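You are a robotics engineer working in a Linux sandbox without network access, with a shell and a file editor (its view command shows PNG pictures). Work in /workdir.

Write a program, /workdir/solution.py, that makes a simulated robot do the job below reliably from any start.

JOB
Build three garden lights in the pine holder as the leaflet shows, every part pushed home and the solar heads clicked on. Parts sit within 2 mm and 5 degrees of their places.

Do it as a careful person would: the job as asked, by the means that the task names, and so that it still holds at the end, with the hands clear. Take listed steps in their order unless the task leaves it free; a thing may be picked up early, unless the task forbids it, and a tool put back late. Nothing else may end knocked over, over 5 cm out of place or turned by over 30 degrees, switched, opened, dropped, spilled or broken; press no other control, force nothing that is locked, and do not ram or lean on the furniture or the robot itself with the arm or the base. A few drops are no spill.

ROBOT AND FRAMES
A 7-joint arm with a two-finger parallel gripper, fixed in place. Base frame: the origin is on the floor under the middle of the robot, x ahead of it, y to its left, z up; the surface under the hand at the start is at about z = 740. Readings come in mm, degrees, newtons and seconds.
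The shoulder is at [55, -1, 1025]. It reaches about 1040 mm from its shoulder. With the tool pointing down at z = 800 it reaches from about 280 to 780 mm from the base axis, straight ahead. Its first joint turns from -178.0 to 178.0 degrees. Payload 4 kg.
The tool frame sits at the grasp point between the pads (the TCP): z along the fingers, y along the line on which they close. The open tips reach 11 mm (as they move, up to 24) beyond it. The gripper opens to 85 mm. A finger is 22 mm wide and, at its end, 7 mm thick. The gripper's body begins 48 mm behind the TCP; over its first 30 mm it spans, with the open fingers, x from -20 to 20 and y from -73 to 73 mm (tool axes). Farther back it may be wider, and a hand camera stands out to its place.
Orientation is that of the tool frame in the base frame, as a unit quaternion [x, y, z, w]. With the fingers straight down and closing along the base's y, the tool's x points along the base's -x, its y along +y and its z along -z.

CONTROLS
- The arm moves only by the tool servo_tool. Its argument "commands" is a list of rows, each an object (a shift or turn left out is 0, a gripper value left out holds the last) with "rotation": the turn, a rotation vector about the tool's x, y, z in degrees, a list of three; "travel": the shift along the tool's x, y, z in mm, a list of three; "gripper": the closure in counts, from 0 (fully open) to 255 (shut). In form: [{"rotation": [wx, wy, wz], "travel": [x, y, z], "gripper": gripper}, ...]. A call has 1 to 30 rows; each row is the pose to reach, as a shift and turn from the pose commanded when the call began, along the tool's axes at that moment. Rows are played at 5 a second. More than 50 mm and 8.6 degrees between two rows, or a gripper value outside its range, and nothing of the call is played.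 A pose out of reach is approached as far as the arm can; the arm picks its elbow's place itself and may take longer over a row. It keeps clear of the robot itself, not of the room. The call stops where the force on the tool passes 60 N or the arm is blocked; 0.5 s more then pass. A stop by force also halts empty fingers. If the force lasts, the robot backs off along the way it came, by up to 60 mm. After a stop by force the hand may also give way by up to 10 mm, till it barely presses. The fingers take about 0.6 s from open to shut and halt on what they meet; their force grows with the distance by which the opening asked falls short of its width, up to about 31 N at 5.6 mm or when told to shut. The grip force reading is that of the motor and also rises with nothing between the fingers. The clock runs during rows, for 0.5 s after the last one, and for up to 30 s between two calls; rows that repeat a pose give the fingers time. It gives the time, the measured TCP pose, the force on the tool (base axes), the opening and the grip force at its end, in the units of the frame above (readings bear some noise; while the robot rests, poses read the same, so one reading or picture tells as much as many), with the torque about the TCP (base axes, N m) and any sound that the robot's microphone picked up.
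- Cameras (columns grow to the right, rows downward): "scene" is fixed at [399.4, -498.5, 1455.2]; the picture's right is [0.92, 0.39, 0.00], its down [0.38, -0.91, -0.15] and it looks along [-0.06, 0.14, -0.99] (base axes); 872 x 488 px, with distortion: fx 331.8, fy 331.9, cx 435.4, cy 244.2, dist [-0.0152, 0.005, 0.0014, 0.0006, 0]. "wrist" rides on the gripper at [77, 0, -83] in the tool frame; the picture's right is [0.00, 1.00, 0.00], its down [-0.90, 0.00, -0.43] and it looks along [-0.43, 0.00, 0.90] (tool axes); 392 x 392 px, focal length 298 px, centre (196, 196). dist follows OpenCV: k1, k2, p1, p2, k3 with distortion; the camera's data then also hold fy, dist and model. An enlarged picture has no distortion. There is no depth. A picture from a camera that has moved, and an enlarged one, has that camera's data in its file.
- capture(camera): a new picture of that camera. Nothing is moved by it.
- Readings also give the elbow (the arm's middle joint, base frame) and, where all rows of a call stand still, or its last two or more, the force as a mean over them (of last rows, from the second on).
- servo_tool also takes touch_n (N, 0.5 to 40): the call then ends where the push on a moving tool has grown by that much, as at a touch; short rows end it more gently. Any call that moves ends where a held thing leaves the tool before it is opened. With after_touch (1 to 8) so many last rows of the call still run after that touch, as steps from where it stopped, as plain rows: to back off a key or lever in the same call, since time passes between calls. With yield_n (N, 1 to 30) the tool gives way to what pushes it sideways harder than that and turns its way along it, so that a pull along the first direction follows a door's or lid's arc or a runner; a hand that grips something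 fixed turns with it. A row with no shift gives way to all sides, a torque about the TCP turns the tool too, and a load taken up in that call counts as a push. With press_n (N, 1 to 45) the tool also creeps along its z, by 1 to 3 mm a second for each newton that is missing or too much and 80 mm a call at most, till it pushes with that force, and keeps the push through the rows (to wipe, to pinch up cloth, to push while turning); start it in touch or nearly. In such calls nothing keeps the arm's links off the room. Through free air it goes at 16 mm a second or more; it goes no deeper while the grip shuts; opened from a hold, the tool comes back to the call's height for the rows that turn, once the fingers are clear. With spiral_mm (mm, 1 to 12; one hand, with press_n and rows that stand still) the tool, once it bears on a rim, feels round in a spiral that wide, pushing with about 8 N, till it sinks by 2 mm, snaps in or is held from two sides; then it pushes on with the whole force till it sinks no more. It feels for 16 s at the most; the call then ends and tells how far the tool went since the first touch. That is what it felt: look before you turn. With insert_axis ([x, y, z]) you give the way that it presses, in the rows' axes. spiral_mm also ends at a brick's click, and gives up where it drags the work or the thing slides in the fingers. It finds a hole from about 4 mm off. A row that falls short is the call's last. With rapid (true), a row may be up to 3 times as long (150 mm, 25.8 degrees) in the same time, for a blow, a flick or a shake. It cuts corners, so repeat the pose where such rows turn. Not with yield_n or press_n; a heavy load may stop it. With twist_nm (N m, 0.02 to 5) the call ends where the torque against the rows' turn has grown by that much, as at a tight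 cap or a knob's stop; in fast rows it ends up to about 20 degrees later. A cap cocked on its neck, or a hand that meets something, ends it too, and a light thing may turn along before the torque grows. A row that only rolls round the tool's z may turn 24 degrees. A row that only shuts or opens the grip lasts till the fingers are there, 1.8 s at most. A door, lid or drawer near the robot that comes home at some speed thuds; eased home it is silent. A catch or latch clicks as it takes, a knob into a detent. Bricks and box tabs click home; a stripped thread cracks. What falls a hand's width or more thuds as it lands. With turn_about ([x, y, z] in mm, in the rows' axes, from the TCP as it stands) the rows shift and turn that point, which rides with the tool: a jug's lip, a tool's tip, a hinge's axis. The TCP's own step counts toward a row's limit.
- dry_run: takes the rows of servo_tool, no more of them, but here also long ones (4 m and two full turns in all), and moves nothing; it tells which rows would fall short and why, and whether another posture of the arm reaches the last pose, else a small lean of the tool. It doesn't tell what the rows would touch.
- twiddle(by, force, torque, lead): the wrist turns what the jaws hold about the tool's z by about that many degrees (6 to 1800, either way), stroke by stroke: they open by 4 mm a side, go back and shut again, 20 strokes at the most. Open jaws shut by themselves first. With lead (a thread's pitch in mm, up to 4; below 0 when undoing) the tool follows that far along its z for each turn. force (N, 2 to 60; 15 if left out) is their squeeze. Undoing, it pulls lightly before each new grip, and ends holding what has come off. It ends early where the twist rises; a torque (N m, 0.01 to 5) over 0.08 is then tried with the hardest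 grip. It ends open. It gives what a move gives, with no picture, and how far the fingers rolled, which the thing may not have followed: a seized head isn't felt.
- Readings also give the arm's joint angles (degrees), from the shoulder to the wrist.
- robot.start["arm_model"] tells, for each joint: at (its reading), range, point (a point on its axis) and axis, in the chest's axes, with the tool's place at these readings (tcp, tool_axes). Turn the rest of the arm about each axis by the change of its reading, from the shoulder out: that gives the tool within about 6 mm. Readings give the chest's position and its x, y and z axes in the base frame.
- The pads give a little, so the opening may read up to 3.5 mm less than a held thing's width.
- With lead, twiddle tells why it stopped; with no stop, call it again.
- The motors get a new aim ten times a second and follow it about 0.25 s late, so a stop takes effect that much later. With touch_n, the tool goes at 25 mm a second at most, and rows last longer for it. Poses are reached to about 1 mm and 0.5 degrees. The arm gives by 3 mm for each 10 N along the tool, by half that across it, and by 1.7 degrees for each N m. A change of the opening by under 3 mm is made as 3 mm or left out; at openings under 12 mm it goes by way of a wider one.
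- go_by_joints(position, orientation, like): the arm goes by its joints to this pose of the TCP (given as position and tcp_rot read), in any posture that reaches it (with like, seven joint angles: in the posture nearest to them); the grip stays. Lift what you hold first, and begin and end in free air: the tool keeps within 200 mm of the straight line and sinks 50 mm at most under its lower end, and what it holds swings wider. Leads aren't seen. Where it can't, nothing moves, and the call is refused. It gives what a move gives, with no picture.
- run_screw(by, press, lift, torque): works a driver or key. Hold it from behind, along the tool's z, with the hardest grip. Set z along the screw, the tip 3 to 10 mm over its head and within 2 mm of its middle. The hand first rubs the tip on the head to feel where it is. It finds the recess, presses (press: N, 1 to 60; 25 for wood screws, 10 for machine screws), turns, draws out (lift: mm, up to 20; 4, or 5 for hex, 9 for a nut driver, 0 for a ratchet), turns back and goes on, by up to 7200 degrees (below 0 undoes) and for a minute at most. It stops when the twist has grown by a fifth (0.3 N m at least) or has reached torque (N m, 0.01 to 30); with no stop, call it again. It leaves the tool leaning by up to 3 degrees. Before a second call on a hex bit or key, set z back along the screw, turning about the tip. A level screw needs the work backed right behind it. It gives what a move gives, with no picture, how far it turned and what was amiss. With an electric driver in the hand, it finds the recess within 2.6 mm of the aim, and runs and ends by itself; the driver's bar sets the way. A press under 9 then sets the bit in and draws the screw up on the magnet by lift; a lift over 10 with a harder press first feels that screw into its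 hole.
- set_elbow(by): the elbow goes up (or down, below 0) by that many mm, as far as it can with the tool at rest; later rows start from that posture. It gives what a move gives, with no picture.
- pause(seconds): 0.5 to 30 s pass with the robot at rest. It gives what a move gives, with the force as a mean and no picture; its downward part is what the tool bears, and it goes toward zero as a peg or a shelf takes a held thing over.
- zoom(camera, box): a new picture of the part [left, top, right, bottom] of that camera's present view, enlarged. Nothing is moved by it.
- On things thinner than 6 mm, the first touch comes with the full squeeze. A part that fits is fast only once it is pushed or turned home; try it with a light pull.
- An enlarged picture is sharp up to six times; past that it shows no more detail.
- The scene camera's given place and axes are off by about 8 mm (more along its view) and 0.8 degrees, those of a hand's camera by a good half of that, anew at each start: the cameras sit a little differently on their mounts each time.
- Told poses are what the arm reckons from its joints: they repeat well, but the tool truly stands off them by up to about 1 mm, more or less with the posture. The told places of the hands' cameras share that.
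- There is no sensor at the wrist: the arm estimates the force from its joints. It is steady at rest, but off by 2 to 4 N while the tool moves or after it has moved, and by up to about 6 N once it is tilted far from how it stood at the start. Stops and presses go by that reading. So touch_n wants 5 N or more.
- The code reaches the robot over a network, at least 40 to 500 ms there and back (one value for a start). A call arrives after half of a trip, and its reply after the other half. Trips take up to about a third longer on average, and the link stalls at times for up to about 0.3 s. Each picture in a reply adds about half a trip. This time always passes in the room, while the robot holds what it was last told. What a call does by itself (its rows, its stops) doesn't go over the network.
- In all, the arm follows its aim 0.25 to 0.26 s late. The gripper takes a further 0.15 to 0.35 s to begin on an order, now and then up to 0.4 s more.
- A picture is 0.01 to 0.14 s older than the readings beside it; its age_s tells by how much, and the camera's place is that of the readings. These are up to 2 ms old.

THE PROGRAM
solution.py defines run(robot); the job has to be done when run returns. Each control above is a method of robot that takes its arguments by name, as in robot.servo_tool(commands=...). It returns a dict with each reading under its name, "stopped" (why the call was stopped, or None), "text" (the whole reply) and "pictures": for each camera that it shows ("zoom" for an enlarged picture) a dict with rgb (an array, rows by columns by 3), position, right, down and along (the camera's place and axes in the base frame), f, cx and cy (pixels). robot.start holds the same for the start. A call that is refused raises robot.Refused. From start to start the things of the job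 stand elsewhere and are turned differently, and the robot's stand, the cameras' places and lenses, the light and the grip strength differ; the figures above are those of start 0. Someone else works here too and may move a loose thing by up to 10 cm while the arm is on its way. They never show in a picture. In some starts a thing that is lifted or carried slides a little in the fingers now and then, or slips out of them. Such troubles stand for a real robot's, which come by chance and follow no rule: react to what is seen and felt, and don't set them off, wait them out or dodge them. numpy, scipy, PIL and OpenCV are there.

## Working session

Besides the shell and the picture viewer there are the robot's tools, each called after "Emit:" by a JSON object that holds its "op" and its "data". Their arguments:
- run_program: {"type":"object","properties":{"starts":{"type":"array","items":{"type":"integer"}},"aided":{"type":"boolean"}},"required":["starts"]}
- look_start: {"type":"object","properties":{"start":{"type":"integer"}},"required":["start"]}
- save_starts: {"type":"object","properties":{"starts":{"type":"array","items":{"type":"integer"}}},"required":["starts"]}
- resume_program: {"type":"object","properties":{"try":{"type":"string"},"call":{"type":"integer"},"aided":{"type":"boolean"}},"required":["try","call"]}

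Start 0 reads:
time_s: 0.0
position: [109.5, -360.0, 1087.6]
tcp_rot: [0.0, 1.0, 0.0, 0.0]
ft_force: [0.0, 0.0, 0.0]
moment: [0.0, 0.0, 0.0]
opening: 85.3
gripper_force: 0.1
joint angles: [-82.2, 7.1, 0.2, 91.1, 0.0, 81.7, -97.5]
elbow: [61.9, -53.0, 1442.0]
chest position: [0.1, 0.1, 1024.8]
chest axes: [[1.0, 0.0004, 0.0], [-0.0004, 1.0, 0.0], [0.0, 0.0, 1.0]]
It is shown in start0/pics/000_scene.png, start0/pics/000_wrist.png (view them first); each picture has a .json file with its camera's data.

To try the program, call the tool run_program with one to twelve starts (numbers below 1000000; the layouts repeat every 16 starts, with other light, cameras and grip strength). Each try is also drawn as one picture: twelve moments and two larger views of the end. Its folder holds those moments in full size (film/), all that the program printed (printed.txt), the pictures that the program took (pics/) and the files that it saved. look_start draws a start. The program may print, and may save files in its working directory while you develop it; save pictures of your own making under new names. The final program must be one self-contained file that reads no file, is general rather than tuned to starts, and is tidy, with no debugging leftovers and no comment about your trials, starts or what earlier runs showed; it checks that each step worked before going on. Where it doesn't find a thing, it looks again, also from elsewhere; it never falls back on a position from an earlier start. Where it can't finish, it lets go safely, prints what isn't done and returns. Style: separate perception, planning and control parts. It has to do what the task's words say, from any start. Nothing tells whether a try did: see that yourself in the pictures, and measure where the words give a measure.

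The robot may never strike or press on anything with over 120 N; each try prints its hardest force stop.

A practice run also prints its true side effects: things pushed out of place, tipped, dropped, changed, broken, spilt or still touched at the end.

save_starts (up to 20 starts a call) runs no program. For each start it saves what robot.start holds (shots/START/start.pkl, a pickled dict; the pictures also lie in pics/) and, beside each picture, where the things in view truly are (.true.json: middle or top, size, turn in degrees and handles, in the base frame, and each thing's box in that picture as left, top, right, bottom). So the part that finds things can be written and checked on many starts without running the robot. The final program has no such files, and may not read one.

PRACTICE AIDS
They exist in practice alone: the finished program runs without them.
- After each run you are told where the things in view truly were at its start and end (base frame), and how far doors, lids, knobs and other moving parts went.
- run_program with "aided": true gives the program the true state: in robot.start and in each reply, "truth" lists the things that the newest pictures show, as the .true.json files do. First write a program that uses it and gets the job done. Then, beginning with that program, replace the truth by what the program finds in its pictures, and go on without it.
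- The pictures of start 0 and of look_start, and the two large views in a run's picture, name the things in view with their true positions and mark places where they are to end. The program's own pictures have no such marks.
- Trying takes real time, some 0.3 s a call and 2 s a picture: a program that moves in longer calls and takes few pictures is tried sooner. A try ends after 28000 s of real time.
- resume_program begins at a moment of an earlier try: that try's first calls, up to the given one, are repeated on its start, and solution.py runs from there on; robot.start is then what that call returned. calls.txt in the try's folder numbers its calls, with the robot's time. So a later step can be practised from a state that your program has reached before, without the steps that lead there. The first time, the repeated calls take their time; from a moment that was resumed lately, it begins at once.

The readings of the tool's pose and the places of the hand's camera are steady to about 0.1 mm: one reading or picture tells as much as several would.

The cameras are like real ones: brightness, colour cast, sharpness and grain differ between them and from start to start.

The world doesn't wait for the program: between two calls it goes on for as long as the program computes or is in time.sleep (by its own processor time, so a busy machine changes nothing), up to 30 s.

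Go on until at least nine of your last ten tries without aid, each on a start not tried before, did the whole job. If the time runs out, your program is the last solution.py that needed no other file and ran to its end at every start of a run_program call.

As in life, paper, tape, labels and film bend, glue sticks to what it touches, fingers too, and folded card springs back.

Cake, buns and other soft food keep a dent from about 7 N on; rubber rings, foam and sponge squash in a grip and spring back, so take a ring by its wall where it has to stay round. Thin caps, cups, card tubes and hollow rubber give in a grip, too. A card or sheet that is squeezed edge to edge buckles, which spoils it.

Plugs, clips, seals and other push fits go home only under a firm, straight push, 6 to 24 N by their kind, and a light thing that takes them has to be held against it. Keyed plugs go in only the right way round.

```bash
cd /workdir; ls -laR . | head -50; cat start0/pics/*.json; nproc; free -g; python3 -c "import cv2,scipy,numpy;print(cv2.__version__,scipy.__version__,numpy.__version__)"
```

```text
.:
total 16
drwxr-xr-x  4 agent agent 4096 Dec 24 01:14 .
drwxr-xr-x 22 root  root  4096 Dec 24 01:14 ..
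drwxr-xr-x  2 agent agent 4096 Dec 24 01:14 pics
drwxr-xr-x  3 agent agent 4096 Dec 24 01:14 start0

./pics:
total 8
drwxr-xr-x 2 agent agent 4096 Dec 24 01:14 .
drwxr-xr-x 4 agent agent 4096 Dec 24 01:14 ..

./start0:
total 12
drwxr-xr-x 3 agent agent 4096 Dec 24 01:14 .
drwxr-xr-x 4 agent agent 4096 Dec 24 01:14 ..
drwxr-xr-x 2 agent agent 4096 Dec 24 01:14 pics

./start0/pics:
total 792
drwxr-xr-x 2 agent agent   4096 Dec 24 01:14 .
drwxr-xr-x 3 agent agent   4096 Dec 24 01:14 ..
-rw-r--r-- 1 agent agent    271 Jan  1  1970 000_scene.json
-rw-r--r-- 1 agent agent 567879 Jan  1  1970 000_scene.png
-rw-r--r-- 1 agent agent    191 Jan  1  1970 000_wrist.json
-rw-r--r-- 1 agent agent 222596 Jan  1  1970 000_wrist.png
{"position": [399.4, -498.5, 1455.2], "right": [0.9225, 0.3861, 0.0], "down": [0.3814, -0.9113, -0.155], "along": [-0.0598, 0.143, -0.9879], "f": 331.8, "cx": 435.4, "cy": 244.2, "fy": 331.9, "dist": [-0.0152, 0.005, 0.0014, 0.0006, 0], "model": "radial", "age_s": 0.027}{"position": [31.6, -360.3, 1170.0], "right": [0.0012, 1.0, -0.0], "down": [0.9035, -0.001, 0.4285], "along": [0.4285, -0.0005, -0.9035], "f": 298.4, "cx": 196.0, "cy": 196.0, "age_s": 0.045}2
               total        used        free      shared  buff/cache   available
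Mem:               3           0           3           0           0           3
Swap:              0           0           0
4.12.0 1.16.1 2.3.5
```

View /workdir/start0/pics/000_scene.png

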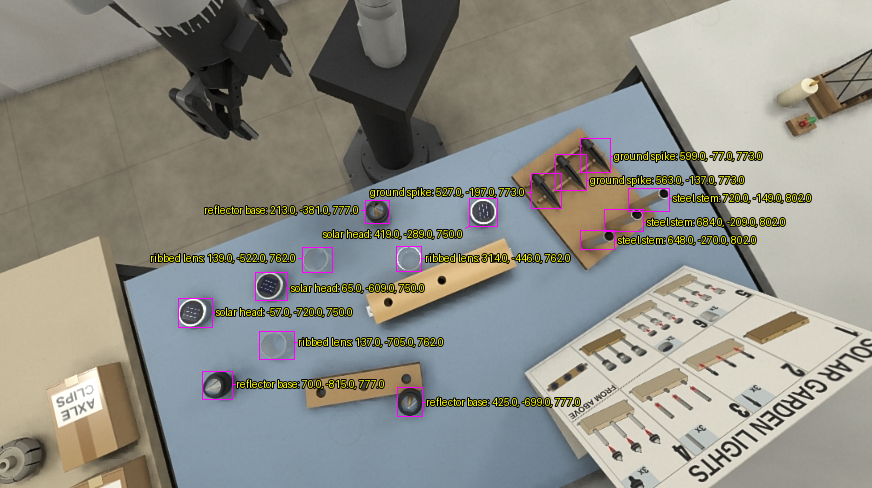

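View /workdir/start0/pics/000_wrist.png

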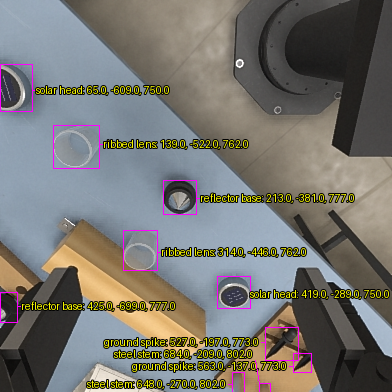

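Emit:
{"op": "save_starts", "data": {"starts": [0,1,2,3,4,5,6,7,8,9,10,11,12,13,14,15]}}

```text
shots/0: start.pkl, pics/000_scene.true.json, pics/000_wrist.true.json
shots/1: start.pkl, pics/000_scene.true.json, pics/000_wrist.true.json
shots/2: start.pkl, pics/000_scene.true.json, pics/000_wrist.true.json
shots/3: start.pkl, pics/000_scene.true.json, pics/000_wrist.true.json
shots/4: start.pkl, pics/000_scene.true.json, pics/000_wrist.true.json
shots/5: start.pkl, pics/000_scene.true.json, pics/000_wrist.true.json
shots/6: start.pkl, pics/000_scene.true.json, pics/000_wrist.true.json
shots/7: start.pkl, pics/000_scene.true.json, pics/000_wrist.true.json
shots/8: start.pkl, pics/000_scene.true.json, pics/000_wrist.true.json
shots/9: start.pkl, pics/000_scene.true.json, pics/000_wrist.true.json
shots/10: start.pkl, pics/000_scene.true.json, pics/000_wrist.true.json
shots/11: start.pkl, pics/000_scene.true.json, pics/000_wrist.true.json
shots/12: start.pkl, pics/000_scene.true.json, pics/000_wrist.true.json
shots/13: start.pkl, pics/000_scene.true.json, pics/000_wrist.true.json
shots/14: start.pkl, pics/000_scene.true.json, pics/000_wrist.true.json
shots/15: start.pkl, pics/000_scene.true.json, pics/000_wrist.true.json
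```

```bash
cd /workdir; cat > solution.py <<'E'
import pickle
def run(robot):
    print(robot.start['text'])
    print({k:v for k,v in robot.start.items() if k not in('pictures','text')})
    for box in ([520,255,872,488],[620,260,800,380],[520,320,700,440],[570,380,750,488],[680,290,860,420],[500,120,690,280],[350,220,530,340],[290,340,440,430]):
        r=robot.zoom(camera='scene',box=box)
        print(r['text'])
E
```

```text
(no output)
```

Emit:
{"op": "run_program", "data": {"starts": [0], "aided": true}}

```text
start 0: the program ran to its end; ended at 2 s after 8 calls; force stops 0; side effects: none; picture: runs/002_start0/film.png
truly, at the start (base frame, mm): ground spike middle [599.0, -77.0, 773.0], turned -121.0 degrees; steel stem middle [720.0, -149.0, 802.0], turned -121.0 degrees; reflector base middle [213.0, -381.0, 777.0], turned 116.0 degrees; ribbed lens middle [137.0, -705.0, 762.0], turned 10.0 degrees; ground spike middle [563.0, -137.0, 773.0], turned -121.0 degrees; steel stem middle [684.0, -209.0, 802.0], turned -121.0 degrees; reflector base middle [70.0, -815.0, 777.0], turned -115.0 degrees; ribbed lens middle [314.0, -446.0, 762.0], turned -133.0 degrees; ground spike middle [527.0, -197.0, 773.0], turned -121.0 degrees; steel stem middle [648.0, -270.0, 802.0], turned -121.0 degrees; reflector base middle [425.0, -699.0, 777.0], turned 94.0 degrees; ribbed lens middle [139.0, -522.0, 762.0], turned 150.0 degrees; solar head middle [419.0, -289.0, 750.0], turned -151.0 degrees; solar head middle [-57.0, -720.0, 750.0], turned -79.0 degrees; solar head middle [65.0, -609.0, 750.0], turned 93.0 degrees
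truly, at the end (base frame, mm): ground spike middle [599.0, -77.0, 773.0], turned -121.0 degrees; steel stem middle [720.0, -149.0, 802.0], turned -121.0 degrees; reflector base middle [213.0, -381.0, 777.0], turned 116.0 degrees; ribbed lens middle [137.0, -705.0, 762.0], turned 10.0 degrees; ground spike middle [563.0, -137.0, 773.0], turned -121.0 degrees; steel stem middle [684.0, -209.0, 802.0], turned -121.0 degrees; reflector base middle [70.0, -815.0, 777.0], turned -115.0 degrees; ribbed lens middle [314.0, -446.0, 762.0], turned -133.0 degrees; ground spike middle [527.0, -197.0, 773.0], turned -121.0 degrees; steel stem middle [648.0, -270.0, 802.0], turned -121.0 degrees; reflector base middle [425.0, -699.0, 777.0], turned 94.0 degrees; ribbed lens middle [139.0, -522.0, 762.0], turned 150.0 degrees; solar head middle [419.0, -289.0, 750.0], turned -151.0 degrees; solar head middle [-57.0, -720.0, 750.0], turned -79.0 degrees; solar head middle [65.0, -609.0, 750.0], turned 93.0 degrees
l stem', 'centre': [684.0, -209.0, 802.0], 'size': [22.0, 22.0, 100.0], 'yaw': -121.0, 'tilt': 0, 'foot_top_z': [752.0, 852.0]}, {'name': 'reflector base', 'centre': [70.0, -815.0, 777.0], 'size': [48.0, 48.0, 74.0], 'yaw': -115.0, 'tilt': 0, 'foot_top_z': [740.0, 813.0]}, {'name': 'ribbed lens', 'centre': [314.0, -446.0, 762.0], 'size': [52.0, 52.0, 45.0], 'yaw': -133.0, 'tilt': 0, 'foot_top_z': [740.0, 785.0]}, {'name': 'ground spike', 'centre': [527.0, -197.0, 773.0], 'size': [23.0, 23.0, 95.0], 'yaw': -121.0, 'tilt': 90, 'foot_top_z': [761.0, 784.0]}, {'name': 'steel stem', 'centre': [648.0, -270.0, 802.0], 'size': [22.0, 22.0, 100.0], 'yaw': -121.0, 'tilt': 0, 'foot_top_z': [752.0, 852.0]}, {'name': 'reflector base', 'centre': [425.0, -699.0, 777.0], 'size': [48.0, 48.0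, 74.0], 'yaw': 94.0, 'tilt': 0, 'foot_top_z': [740.0, 813.0]}, {'name': 'ribbed lens', 'centre': [139.0, -522.0, 762.0], 'size': [52.0, 52.0, 45.0], 'yaw': 150.0, 'tilt': 0, 'foot_top_z': [740.0, 785.0]}, {'name': 'solar head', 'centre': [419.0, -289.0, 750.0], 'size': [59.0, 59.0, 20.0], 'yaw': -151.0, 'tilt': 0, 'foot_top_z': [740.0, 760.0]}, {'name': 'solar head', 'centre': [-57.0, -720.0, 750.0], 'size': [59.0, 59.0, 20.0], 'yaw': -79.0, 'tilt': 0, 'foot_top_z': [740.0, 760.0]}, {'name': 'solar head', 'centre': [65.0, -609.0, 750.0], 'size': [59.0, 59.0, 20.0], 'yaw': 93.0, 'tilt': 0, 'foot_top_z': [740.0, 760.0]}], 'arm_model': {'at': [-82.23, 7.14, 0.23, 91.13, -0.04, 81.73, -97.52], 'range': [[-175.0, 175.0], [-126.0, 126.0], [-175.0, 175.0], [2.0, 145.0], [-175.0, 175.0], [-117.0, 117.0], [-175.0, 175.0]], 'point': [[60.0, 0.0, -128.4], [54.7, -0.7, 0.0], [51.9, -27.5, 208.7], [61.7, -52.6, 417.5], [95.1, -256.2, 387.5], [109.0, -360.1, 372.3], [109.2, -360.1, 204.8]], 'axis': [[0.0, 0.0, 1.0], [0.9908, 0.1352, 0.0], [-0.0168, 0.1232, -0.9922], [0.9914, 0.1312, -0.0005], [-0.1298, 0.9811, 0.1438], [0.9914, 0.1311, 0.0002], [-0.0002, 0.0, 1.0]], 'slides': [False, False, False, False, False, False, False], 'tcp': [109.3, -360.1, 62.8], 'tool_axes': [[-1.0, -0.0003, -0.0002], [-0.0003, 1.0, 0.0], [0.0002, 0.0, -1.0]]}}
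2.07 times; it has an f, cx and cy of its own
4.03 times; it has an f, cx and cy of its own
4.03 times; it has an f, cx and cy of its own
4.47 times; it has an f, cx and cy of its own
3.71 times; it has an f, cx and cy of its own
3.02 times; it has an f, cx and cy of its own
4.06 times; it has an f, cx and cy of its own
5.37 times; it has an f, cx and cy of its own
```

```bash
cd /workdir; ls -R runs/002_start0 | head -60; cat runs/002_start0/printed.txt | head -c 3500; echo; cat shots/0/pics/000_scene.true.json; cat runs/002_start0/calls.txt
```

```text
runs/002_start0:
calls.txt
film
film.png
pics
printed.txt
solution.py

runs/002_start0/film:
00_0s.png
01_0s.png
02_0s.png
03_0s.png
04_0s.png
05_0s.png
06_2s.png
07_2s.png
08_2s.png
09_2s.png
10_2s.png
11_2s.png

runs/002_start0/pics:
000_scene.json
000_scene.png
000_wrist.json
000_wrist.png
001_zoom.json
001_zoom.png
002_zoom.json
002_zoom.png
003_zoom.json
003_zoom.png
004_zoom.json
004_zoom.png
005_zoom.json
005_zoom.png
006_zoom.json
006_zoom.png
007_zoom.json
007_zoom.png
008_zoom.json
008_zoom.png
time_s: 0.0
position: [109.5, -360.0, 1087.6]
tcp_rot: [0.0, 1.0, 0.0, 0.0]
ft_force: [0.0, 0.0, 0.0]
moment: [0.0, 0.0, 0.0]
opening: 85.3
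gripper_force: 0.1
joint angles: [-82.2, 7.1, 0.2, 91.1, 0.0, 81.7, -97.5]
elbow: [61.9, -53.0, 1442.0]
chest position: [0.1, 0.1, 1024.8]
chest axes: [[1.0, 0.0004, 0.0], [-0.0004, 1.0, 0.0], [0.0, 0.0, 1.0]]
{'stopped': None, 'time_s': 0.0, 'position': [109.5, -360.0, 1087.6], 'tcp_rot': [0.0, 1.0, 0.0, 0.0], 'ft_force': [0.0, 0.0, 0.0], 'moment': [0.0, 0.0, 0.0], 'opening': 85.3, 'gripper_force': 0.1, 'joint angles': [-82.2, 7.1, 0.2, 91.1, 0.0, 81.7, -97.5], 'elbow': [61.9, -53.0, 1442.0], 'chest position': [0.1, 0.1, 1024.8], 'chest axes': [[1.0, 0.0004, 0.0], [-0.0004, 1.0, 0.0], [0.0, 0.0, 1.0]], 'truth': [{'name': 'ground spike', 'centre': [599.0, -77.0, 773.0], 'size': [23.0, 23.0, 95.0], 'yaw': -121.0, 'tilt': 90, 'foot_top_z': [761.0, 784.0]}, {'name': 'steel stem', 'centre': [720.0, -149.0, 802.0], 'size': [22.0, 22.0, 100.0], 'yaw': -121.0, 'tilt': 0, 'foot_top_z': [752.0, 852.0]}, {'name': 'reflector base', 'centre': [213.0, -381.0, 777.0], 'size': [48.0, 48.0, 74.0], 'yaw': 116.0, 'tilt': 0, 'foot_top_z': [740.0, 813.0]}, {'name': 'ribbed lens', 'centre': [137.0, -705.0, 762.0], 'size': [52.0, 52.0, 45.0], 'yaw': 10.0, 'tilt': 0, 'foot_top_z': [740.0, 785.0]}, {'name': 'ground spike', 'centre': [563.0, -137.0, 773.0], 'size': [23.0, 23.0, 95.0], 'yaw': -121.0, 'tilt': 90, 'foot_top_z': [761.0, 784.0]}, {'name': 'steel stem', 'centre': [684.0, -209.0, 802.0], 'size': [22.0, 22.0, 100.0], 'yaw': -121.0, 'tilt': 0, 'foot_top_z': [752.0, 852.0]}, {'name': 'reflector base', 'centre': [70.0, -815.0, 777.0], 'size': [48.0, 48.0, 74.0], 'yaw': -115.0, 'tilt': 0, 'foot_top_z': [740.0, 813.0]}, {'name': 'ribbed lens', 'centre': [314.0, -446.0, 762.0], 'size': [52.0, 52.0, 45.0], 'yaw': -133.0, 'tilt': 0, 'foot_top_z': [740.0, 785.0]}, {'name': 'ground spike', 'centre':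 [527.0, -197.0, 773.0], 'size': [23.0, 23.0, 95.0], 'yaw': -121.0, 'tilt': 90, 'foot_top_z': [761.0, 784.0]}, {'name': 'steel stem', 'centre': [648.0, -270.0, 802.0], 'size': [22.0, 22.0, 100.0], 'yaw': -121.0, 'tilt': 0, 'foot_top_z': [752.0, 852.0]}, {'name': 'reflector base', 'centre': [425.0, -699.0, 777.0], 'size': [48.0, 48.0, 74.0], 'yaw': 94.0, 'tilt': 0, 'foot_top_z': [740.0, 813.0]}, {'name': 'ribbed lens', 'centre': [139.0, -522.0, 762.0], 'size': [52.0, 52.0, 45.0], 'yaw': 150.0, 'tilt': 0, 'foot_top_z': [740.0, 785.0]}, {'name': 'solar head', 'centre': [419.0, -289.0, 750.0], 'size': [59.0, 59.0, 20.0], 'yaw': -151.0, 'tilt': 0, 'foot_top_z': [740.0, 760.0]}, {'name': 'solar head', 'centre': [-57.0, -720.0, 750.0], 'size': [59.0, 59.0, 20.0], 'yaw': -79.0, 'tilt': 0, 'foot_top_z': [740.0, 760.0]}, {'name': 'solar head', 'centre': [65.0, -609.0, 750.0], 'size': [59.0, 59.0, 20.0], 'yaw': 93.0, 'tilt': 0, 'foot_top_z': [740.0, 760.0]}], 'arm_model': {'at': [-82.23, 7.14, 0.23, 91.13, -0.04, 81.73, -97.52], 'range': [[-175.0, 175.0], [-126.0, 126.0], [-175.0, 175.0], [2.0, 145.0], [-175.0, 175.0], [-117.0, 117.0], [-175.0, 175.0]], 'point': [[60.0, 0.0, -128.4], [54.7, -0.7, 0.0], [51.9, -27.5, 208.7], [61.7, -52.6, 417.5], [95.1, -256.2, 387.5], [109.0, -360.1, 372.3], [109.2, -360.1, 204.8]], 'axis': [[0.0, 0.0, 1.0], [0.9908, 0.1352, 0.0], [-0.0168, 0.1232, -0.9922], [0.9914, 0.1312, -0.0005], [-0.1298, 0.9811, 0.1438], [0.9914, 0.1311, 0.0002], [-0.0002, 0.0, 1.0]], 'slides': [False, False, False, False, False, Fals
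{"time_s": 0.0, "things": [{"name": "ground spike", "centre": [599.0, -77.0, 773.0], "size": [23.0, 23.0, 95.0], "yaw": -121.0, "tilt": 90, "foot_top_z": [761.0, 784.0], "box": [580, 138, 610, 172]}, {"name": "steel stem", "centre": [720.0, -149.0, 802.0], "size": [22.0, 22.0, 100.0], "yaw": -121.0, "tilt": 0, "foot_top_z": [752.0, 852.0], "box": [628, 188, 669, 211]}, {"name": "reflector base", "centre": [213.0, -381.0, 777.0], "size": [48.0, 48.0, 74.0], "yaw": 116.0, "tilt": 0, "foot_top_z": [740.0, 813.0], "box": [365, 200, 389, 223]}, {"name": "ribbed lens", "centre": [137.0, -705.0, 762.0], "size": [52.0, 52.0, 45.0], "yaw": 10.0, "tilt": 0, "foot_top_z": [740.0, 785.0], "box": [259, 331, 294, 359]}, {"name": "ground spike", "centre": [563.0, -137.0, 773.0], "size": [23.0, 23.0, 95.0], "yaw": -121.0, "tilt": 90, "foot_top_z": [761.0, 784.0], "box": [555, 154, 586, 190]}, {"name": "steel stem", "centre": [684.0, -209.0, 802.0], "size": [22.0, 22.0, 100.0], "yaw": -121.0, "tilt": 0, "foot_top_z": [752.0, 852.0], "box": [604, 209, 643, 231]}, {"name": "reflector base", "centre": [70.0, -815.0, 777.0], "size": [48.0, 48.0, 74.0], "yaw": -115.0, "tilt": 0, "foot_top_z": [740.0, 813.0], "box": [202, 371, 232, 399]}, {"name": "ribbed lens", "centre": [314.0, -446.0, 762.0], "size": [52.0, 52.0, 45.0], "yaw": -133.0, "tilt": 0, "foot_top_z": [740.0, 785.0], "box": [396, 246, 421, 271]}, {"name": "ground spike", "centre": [527.0, -197.0, 773.0], "size": [23.0, 23.0, 95.0], "yaw": -121.0, "tilt": 90, "foot_top_z": [761.0, 784.0], "box": [531, 173, 561, 208]}, {"name": "steel stem", "centre": [648.0, -270.0, 802.0], "size": [22.0, 22.0, 100.0], "yaw": -121.0, "tilt": 0, "foot_top_z": [752.0, 852.0], "box": [580, 230, 614, 249]}, {"name": "reflector base", "centre": [425.0, -699.0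, 777.0], "size": [48.0, 48.0, 74.0], "yaw": 94.0, "tilt": 0, "foot_top_z": [740.0, 813.0], "box": [397, 387, 422, 416]}, {"name": "ribbed lens", "centre": [139.0, -522.0, 762.0], "size": [52.0, 52.0, 45.0], "yaw": 150.0, "tilt": 0, "foot_top_z": [740.0, 785.0], "box": [302, 247, 332, 272]}, {"name": "solar head", "centre": [419.0, -289.0, 750.0], "size": [59.0, 59.0, 20.0], "yaw": -151.0, "tilt": 0, "foot_top_z": [740.0, 760.0], "box": [469, 198, 497, 226]}, {"name": "solar head", "centre": [-57.0, -720.0, 750.0], "size": [59.0, 59.0, 20.0], "yaw": -79.0, "tilt": 0, "foot_top_z": [740.0, 760.0], "box": [178, 298, 212, 327]}, {"name": "solar head", "centre": [65.0, -609.0, 750.0], "size": [59.0, 59.0, 20.0], "yaw": 93.0, "tilt": 0, "foot_top_z": [740.0, 760.0], "box": [255, 272, 287, 300]}]}1 0.1 s zoom
2 0.4 s zoom
3 0.7 s zoom
4 0.9 s zoom
5 1.2 s zoom
6 1.5 s zoom
7 1.8 s zoom
8 2.0 s zoom
```

View /workdir/runs/002_start0/film.png

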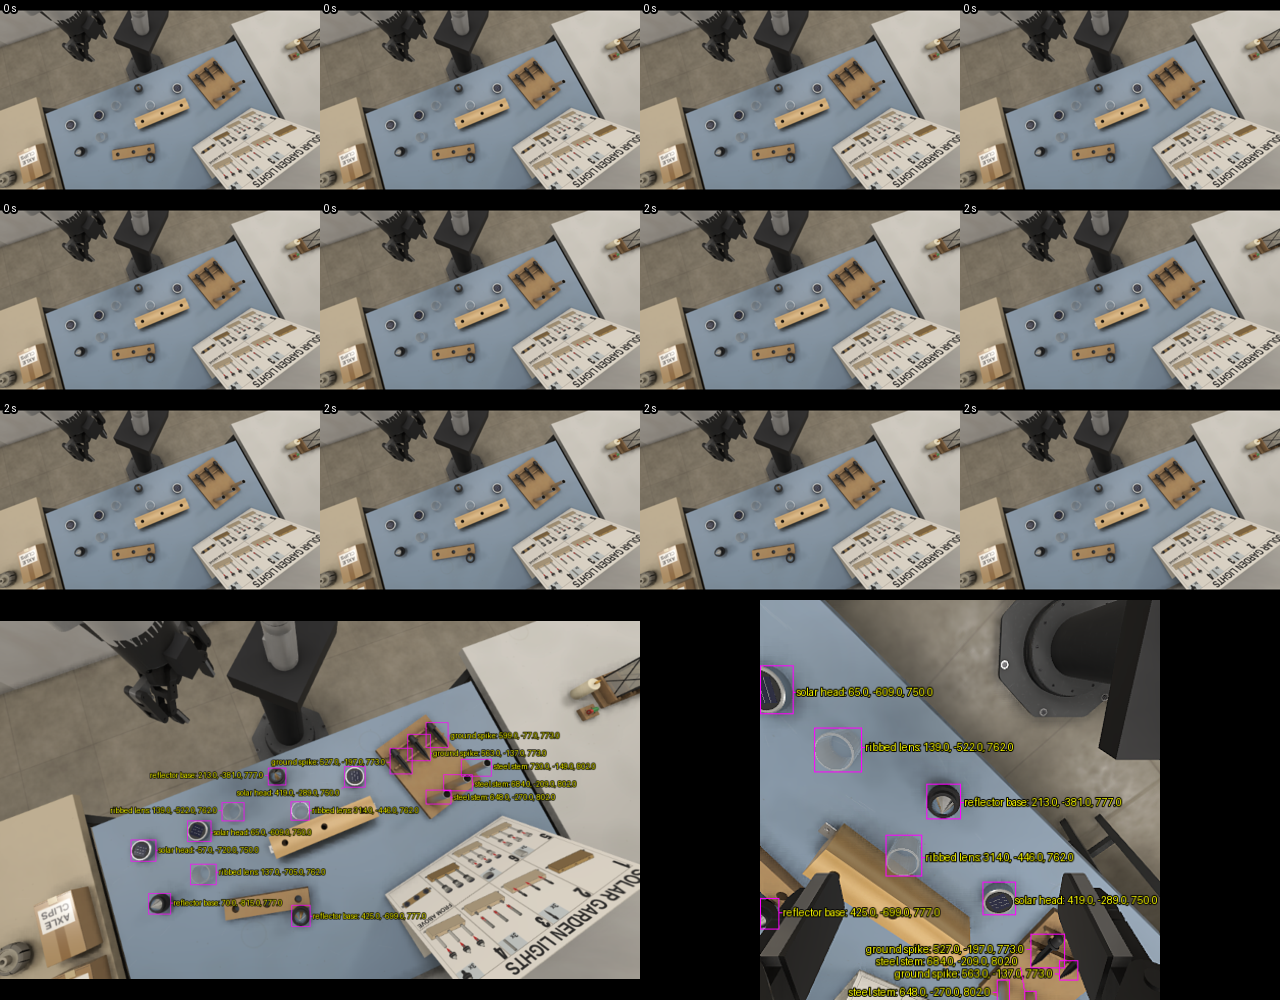

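```bash
cd /workdir; python3 -c "
from PIL import Image
for i in range(1,9):
    im=Image.open(f'runs/002_start0/pics/00{i}_zoom.png');print(im.size)
ims=[Image.open(f'runs/002_start0/pics/00{i}_zoom.png').rotate(180) for i in range(2,6)]
W=Image.new('RGB',(1700,1000))
for k,im in enumerate(ims): W.paste(im,((k%2)*850,(k//2)*500))
W.save('/tmp/a.png')
ims=[Image.open(f'runs/002_start0/pics/00{i}_zoom.png') for i in (1,6,7,8)]
W=Image.new('RGB',(1700,1000))
for k,im in enumerate(ims): W.paste(im,((k%2)*850,(k//2)*500))
W.save('/tmp/b.png')
"; cat runs/002_start0/pics/006_zoom.json
```

```text
(872, 487)
(872, 487)
(872, 487)
(872, 487)
(872, 487)
(872, 487)
(872, 487)
(872, 487)
{"position": [399.4, -498.5, 1455.2], "right": [0.9225, 0.3861, 0.0], "down": [0.3814, -0.9113, -0.155], "along": [-0.0598, 0.143, -0.9879], "f": 1001.8, "cx": -49.1, "cy": 379.2, "age_s": 0.024}
```

View /tmp/a.png

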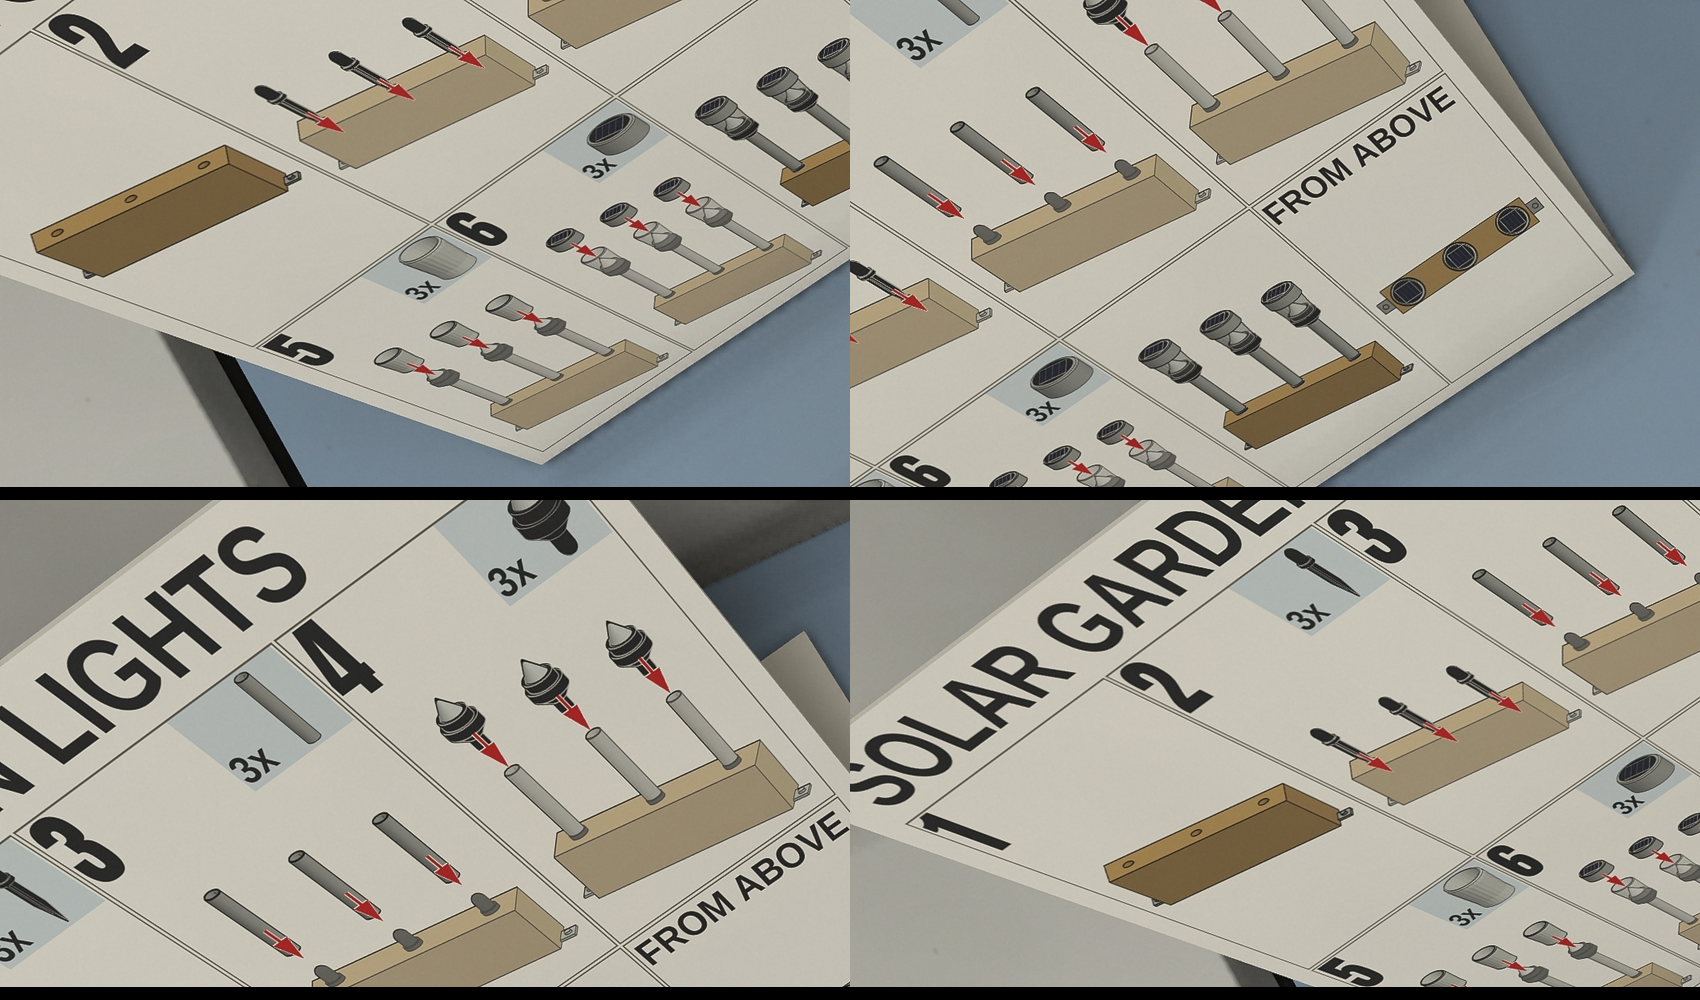

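View /tmp/b.png

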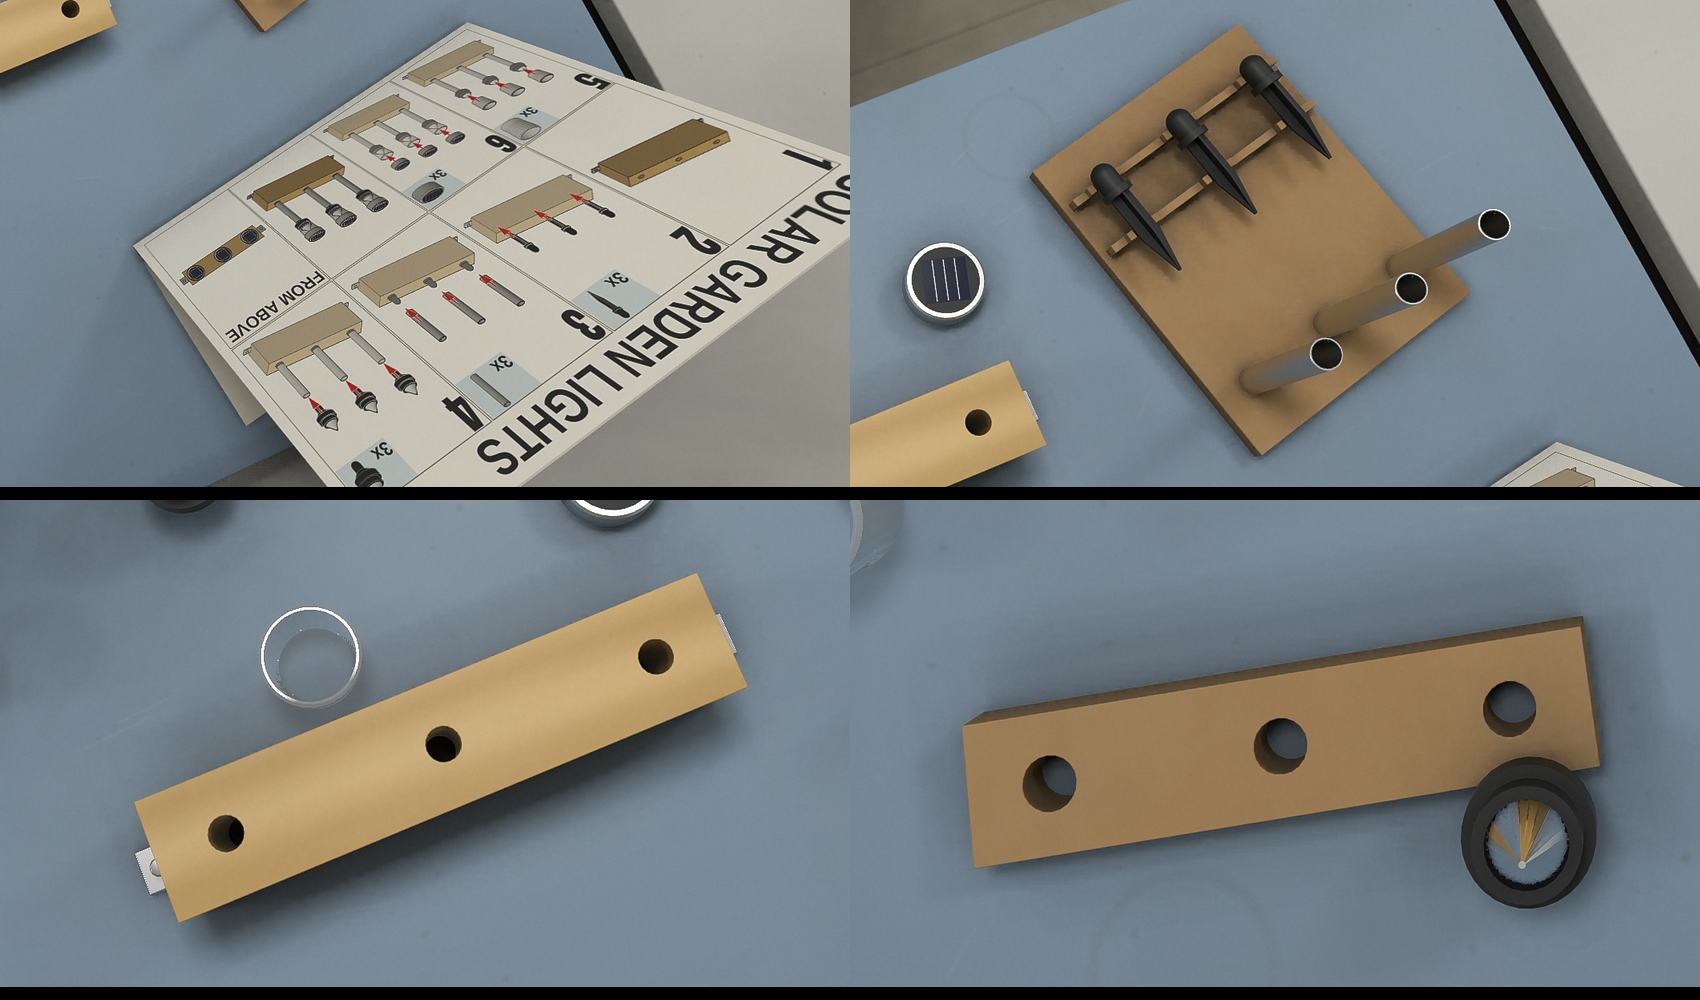

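```bash
cd /workdir; ls shots/1 shots/1/pics; python3 -c "
from PIL import Image
import pickle
for j in range(3):
    W=Image.new('RGB',(872*2,488*3))
    for k in range(6):
        s=j*6+k
        if s>15: break
        d=pickle.load(open(f'shots/{s}/start.pkl','rb'))
        W.paste(Image.fromarray(d['pictures']['scene']['rgb']),((k%2)*872,(k//2)*488))
        p=d['pictures']['scene']
        print(s,d['position'],d['tcp_rot'],d['joint angles'],d['chest position'],p['position'],p['along'],p['f'],p['rgb'].shape,d['pictures']['wrist']['f'])
    W.save(f'/tmp/s{j}.png')
"
```

```text
shots/1:
pics
start.pkl

shots/1/pics:
000_scene.json
000_scene.png
000_scene.true.json
000_wrist.json
000_wrist.png
000_wrist.true.json
0 [109.5, -360.0, 1087.6] [0.0, 1.0, 0.0, 0.0] [-82.2, 7.1, 0.2, 91.1, 0.0, 81.7, -97.5] [0.1, 0.1, 1024.8] [ 399.4 -498.5 1455.2] [-0.0598  0.143  -0.9879] 331.8 (488, 872, 3) 298.4
1 [281.4, 363.1, 1057.8] [-0.001, 1.0, 0.0, 0.0] [57.0, 16.3, -2.0, 85.1, 0.6, 78.8, 121.1] [-0.1, 0.2, 1024.8] [ 397.3 -640.5 1302. ] [-0.2562  0.9031 -0.3447] 363.5 (488, 872, 3) 298.4
2 [67.9, -431.8, 1030.9] [-0.001, 1.0, 0.0, 0.0] [-88.5, 17.8, 1.0, 87.9, -0.4, 74.3, -90.3] [0.2, -0.0, 1024.8] [ 221.3 -648.  1455.3] [ 0.1225  0.1963 -0.9729] 337.3 (488, 872, 3) 298.4
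3 [459.0, -24.9, 1027.5] [0.001, 1.0, 0.0, 0.0] [124.7, -50.2, 77.3, 95.6, 48.9, 96.1, 132.8] [0.0, 0.1, 1024.8] [ 222.  -501.  1295.3] [ 0.1929 -0.0956 -0.9765] 266.9 (488, 872, 3) 298.4
4 [176.2, 431.5, 1043.2] [-0.001, 1.0, 0.001, 0.0] [74.8, 19.4, 0.0, 83.3, 0.0, 77.3, 105.3] [-0.2, -0.0, 1024.9] [ 399.1  647.3 1295.5] [-0.0848 -0.2562 -0.9629] 266.9 (488, 872, 3) 298.4
5 [426.2, 171.8, 1084.9] [-0.001, 1.0, 0.0, 0.0] [1.9, 15.2, -30.8, 83.9, 7.8, 83.0, 147.3] [-0.1, -0.0, 1024.9] [  52.5 -493.9 1457.4] [ 0.2308  0.5745 -0.7853] 301.7 (488, 872, 3) 298.4
6 [335.3, 280.0, 1047.7] [0.0, 1.0, 0.0, 0.001] [40.6, 12.3, -6.0, 92.3, 1.3, 75.4, 133.3] [-0.1, 0.1, 1024.7] [ 398.   497.7 1455.6] [-0.1894 -0.2221 -0.9565] 376.8 (488, 872, 3) 298.4
7 [449.0, -98.6, 1049.6] [0.0, 1.0, 0.0, 0.0] [18.2, 15.1, 42.7, 91.8, -10.5, 77.2, -154.1] [0.1, -0.1, 1024.7] [  53.2 -499.3 1455.6] [ 0.3039  0.0662 -0.9504] 271.4 (488, 872, 3) 298.4
8 [-6.4, -376.2, 1085.7] [-0.001, 1.0, 0.0, -0.001] [-100.0, 9.6, 0.2, 88.5, 0.0, 81.8, -79.8] [-0.1, 0.1, 1024.8] [ 396.1 -647.7 1456.1] [-0.3735  0.2164 -0.902 ] 286.8 (488, 872, 3) 298.4
9 [498.2, -40.3, 1019.4] [-0.001, 1.0, 0.0, 0.0] [22.3, 21.8, 40.1, 88.8, -14.4, 74.6, -160.4] [-0.1, 0.0, 1024.9] [ 400.  -646.  1295.9] [ 0.0052  0.3786 -0.9256] 266.9 (488, 872, 3) 298.4
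10 [533.5, 75.0, 1013.1] [0.0, 1.0, 0.0, 0.0] [-21.9, 34.4, -54.0, 79.4, 27.7, 79.9, 148.0] [-0.0, 0.1, 1024.7] [ 227.2 -497.9 1298.2] [ 0.6922  0.2002 -0.6933] 343.3 (488, 872, 3) 298.4
11 [438.8, -138.2, 1107.4] [0.0, 1.0, 0.0, 0.0] [-0.4, 12.5, 25.8, 81.9, -5.4, 86.8, -154.0] [-0.2, 0.1, 1024.8] [  56.3 -497.5 1457.5] [ 0.5967  0.235  -0.7673] 350.5 (488, 872, 3) 298.4
12 [332.4, 317.9, 1079.0] [0.0, 1.0, 0.0, 0.0] [49.0, 14.8, -0.3, 83.2, 0.1, 82.1, 130.7] [0.1, -0.1, 1024.6] [  56.6 -496.8 1458.1] [ 0.6233  0.313  -0.7166] 382.9 (488, 872, 3) 298.4
13 [177.6, -424.1, 1040.7] [0.0, 1.0, 0.0, -0.001] [-73.5, 18.6, 1.7, 84.9, -0.5, 76.6, -104.8] [-0.1, -0.0, 1024.8] [ 399.2 -646.7 1455.7] [-0.0742  0.3136 -0.9467] 407.6 (488, 872, 3) 298.4
14 [468.6, -262.0, 1058.8] [0.001, 1.0, -0.001, -0.001] [-10.4, 26.5, 37.1, 73.9, -15.6, 84.5, -134.1] [0.0, 0.2, 1024.7] [ 396.1  492.5 1299.3] [-0.3722 -0.7151 -0.5917] 319.7 (488, 872, 3) 298.4
15 [459.8, -2.0, 1108.3] [0.0, 1.0, 0.0, 0.0] [-45.6, 24.6, -70.4, 80.2, 23.1, 91.0, 157.4] [0.2, 0.0, 1024.9] [ 405.3 -498.  1456.8] [ 0.51    0.1929 -0.8382] 268.0 (488, 872, 3) 298.4
```

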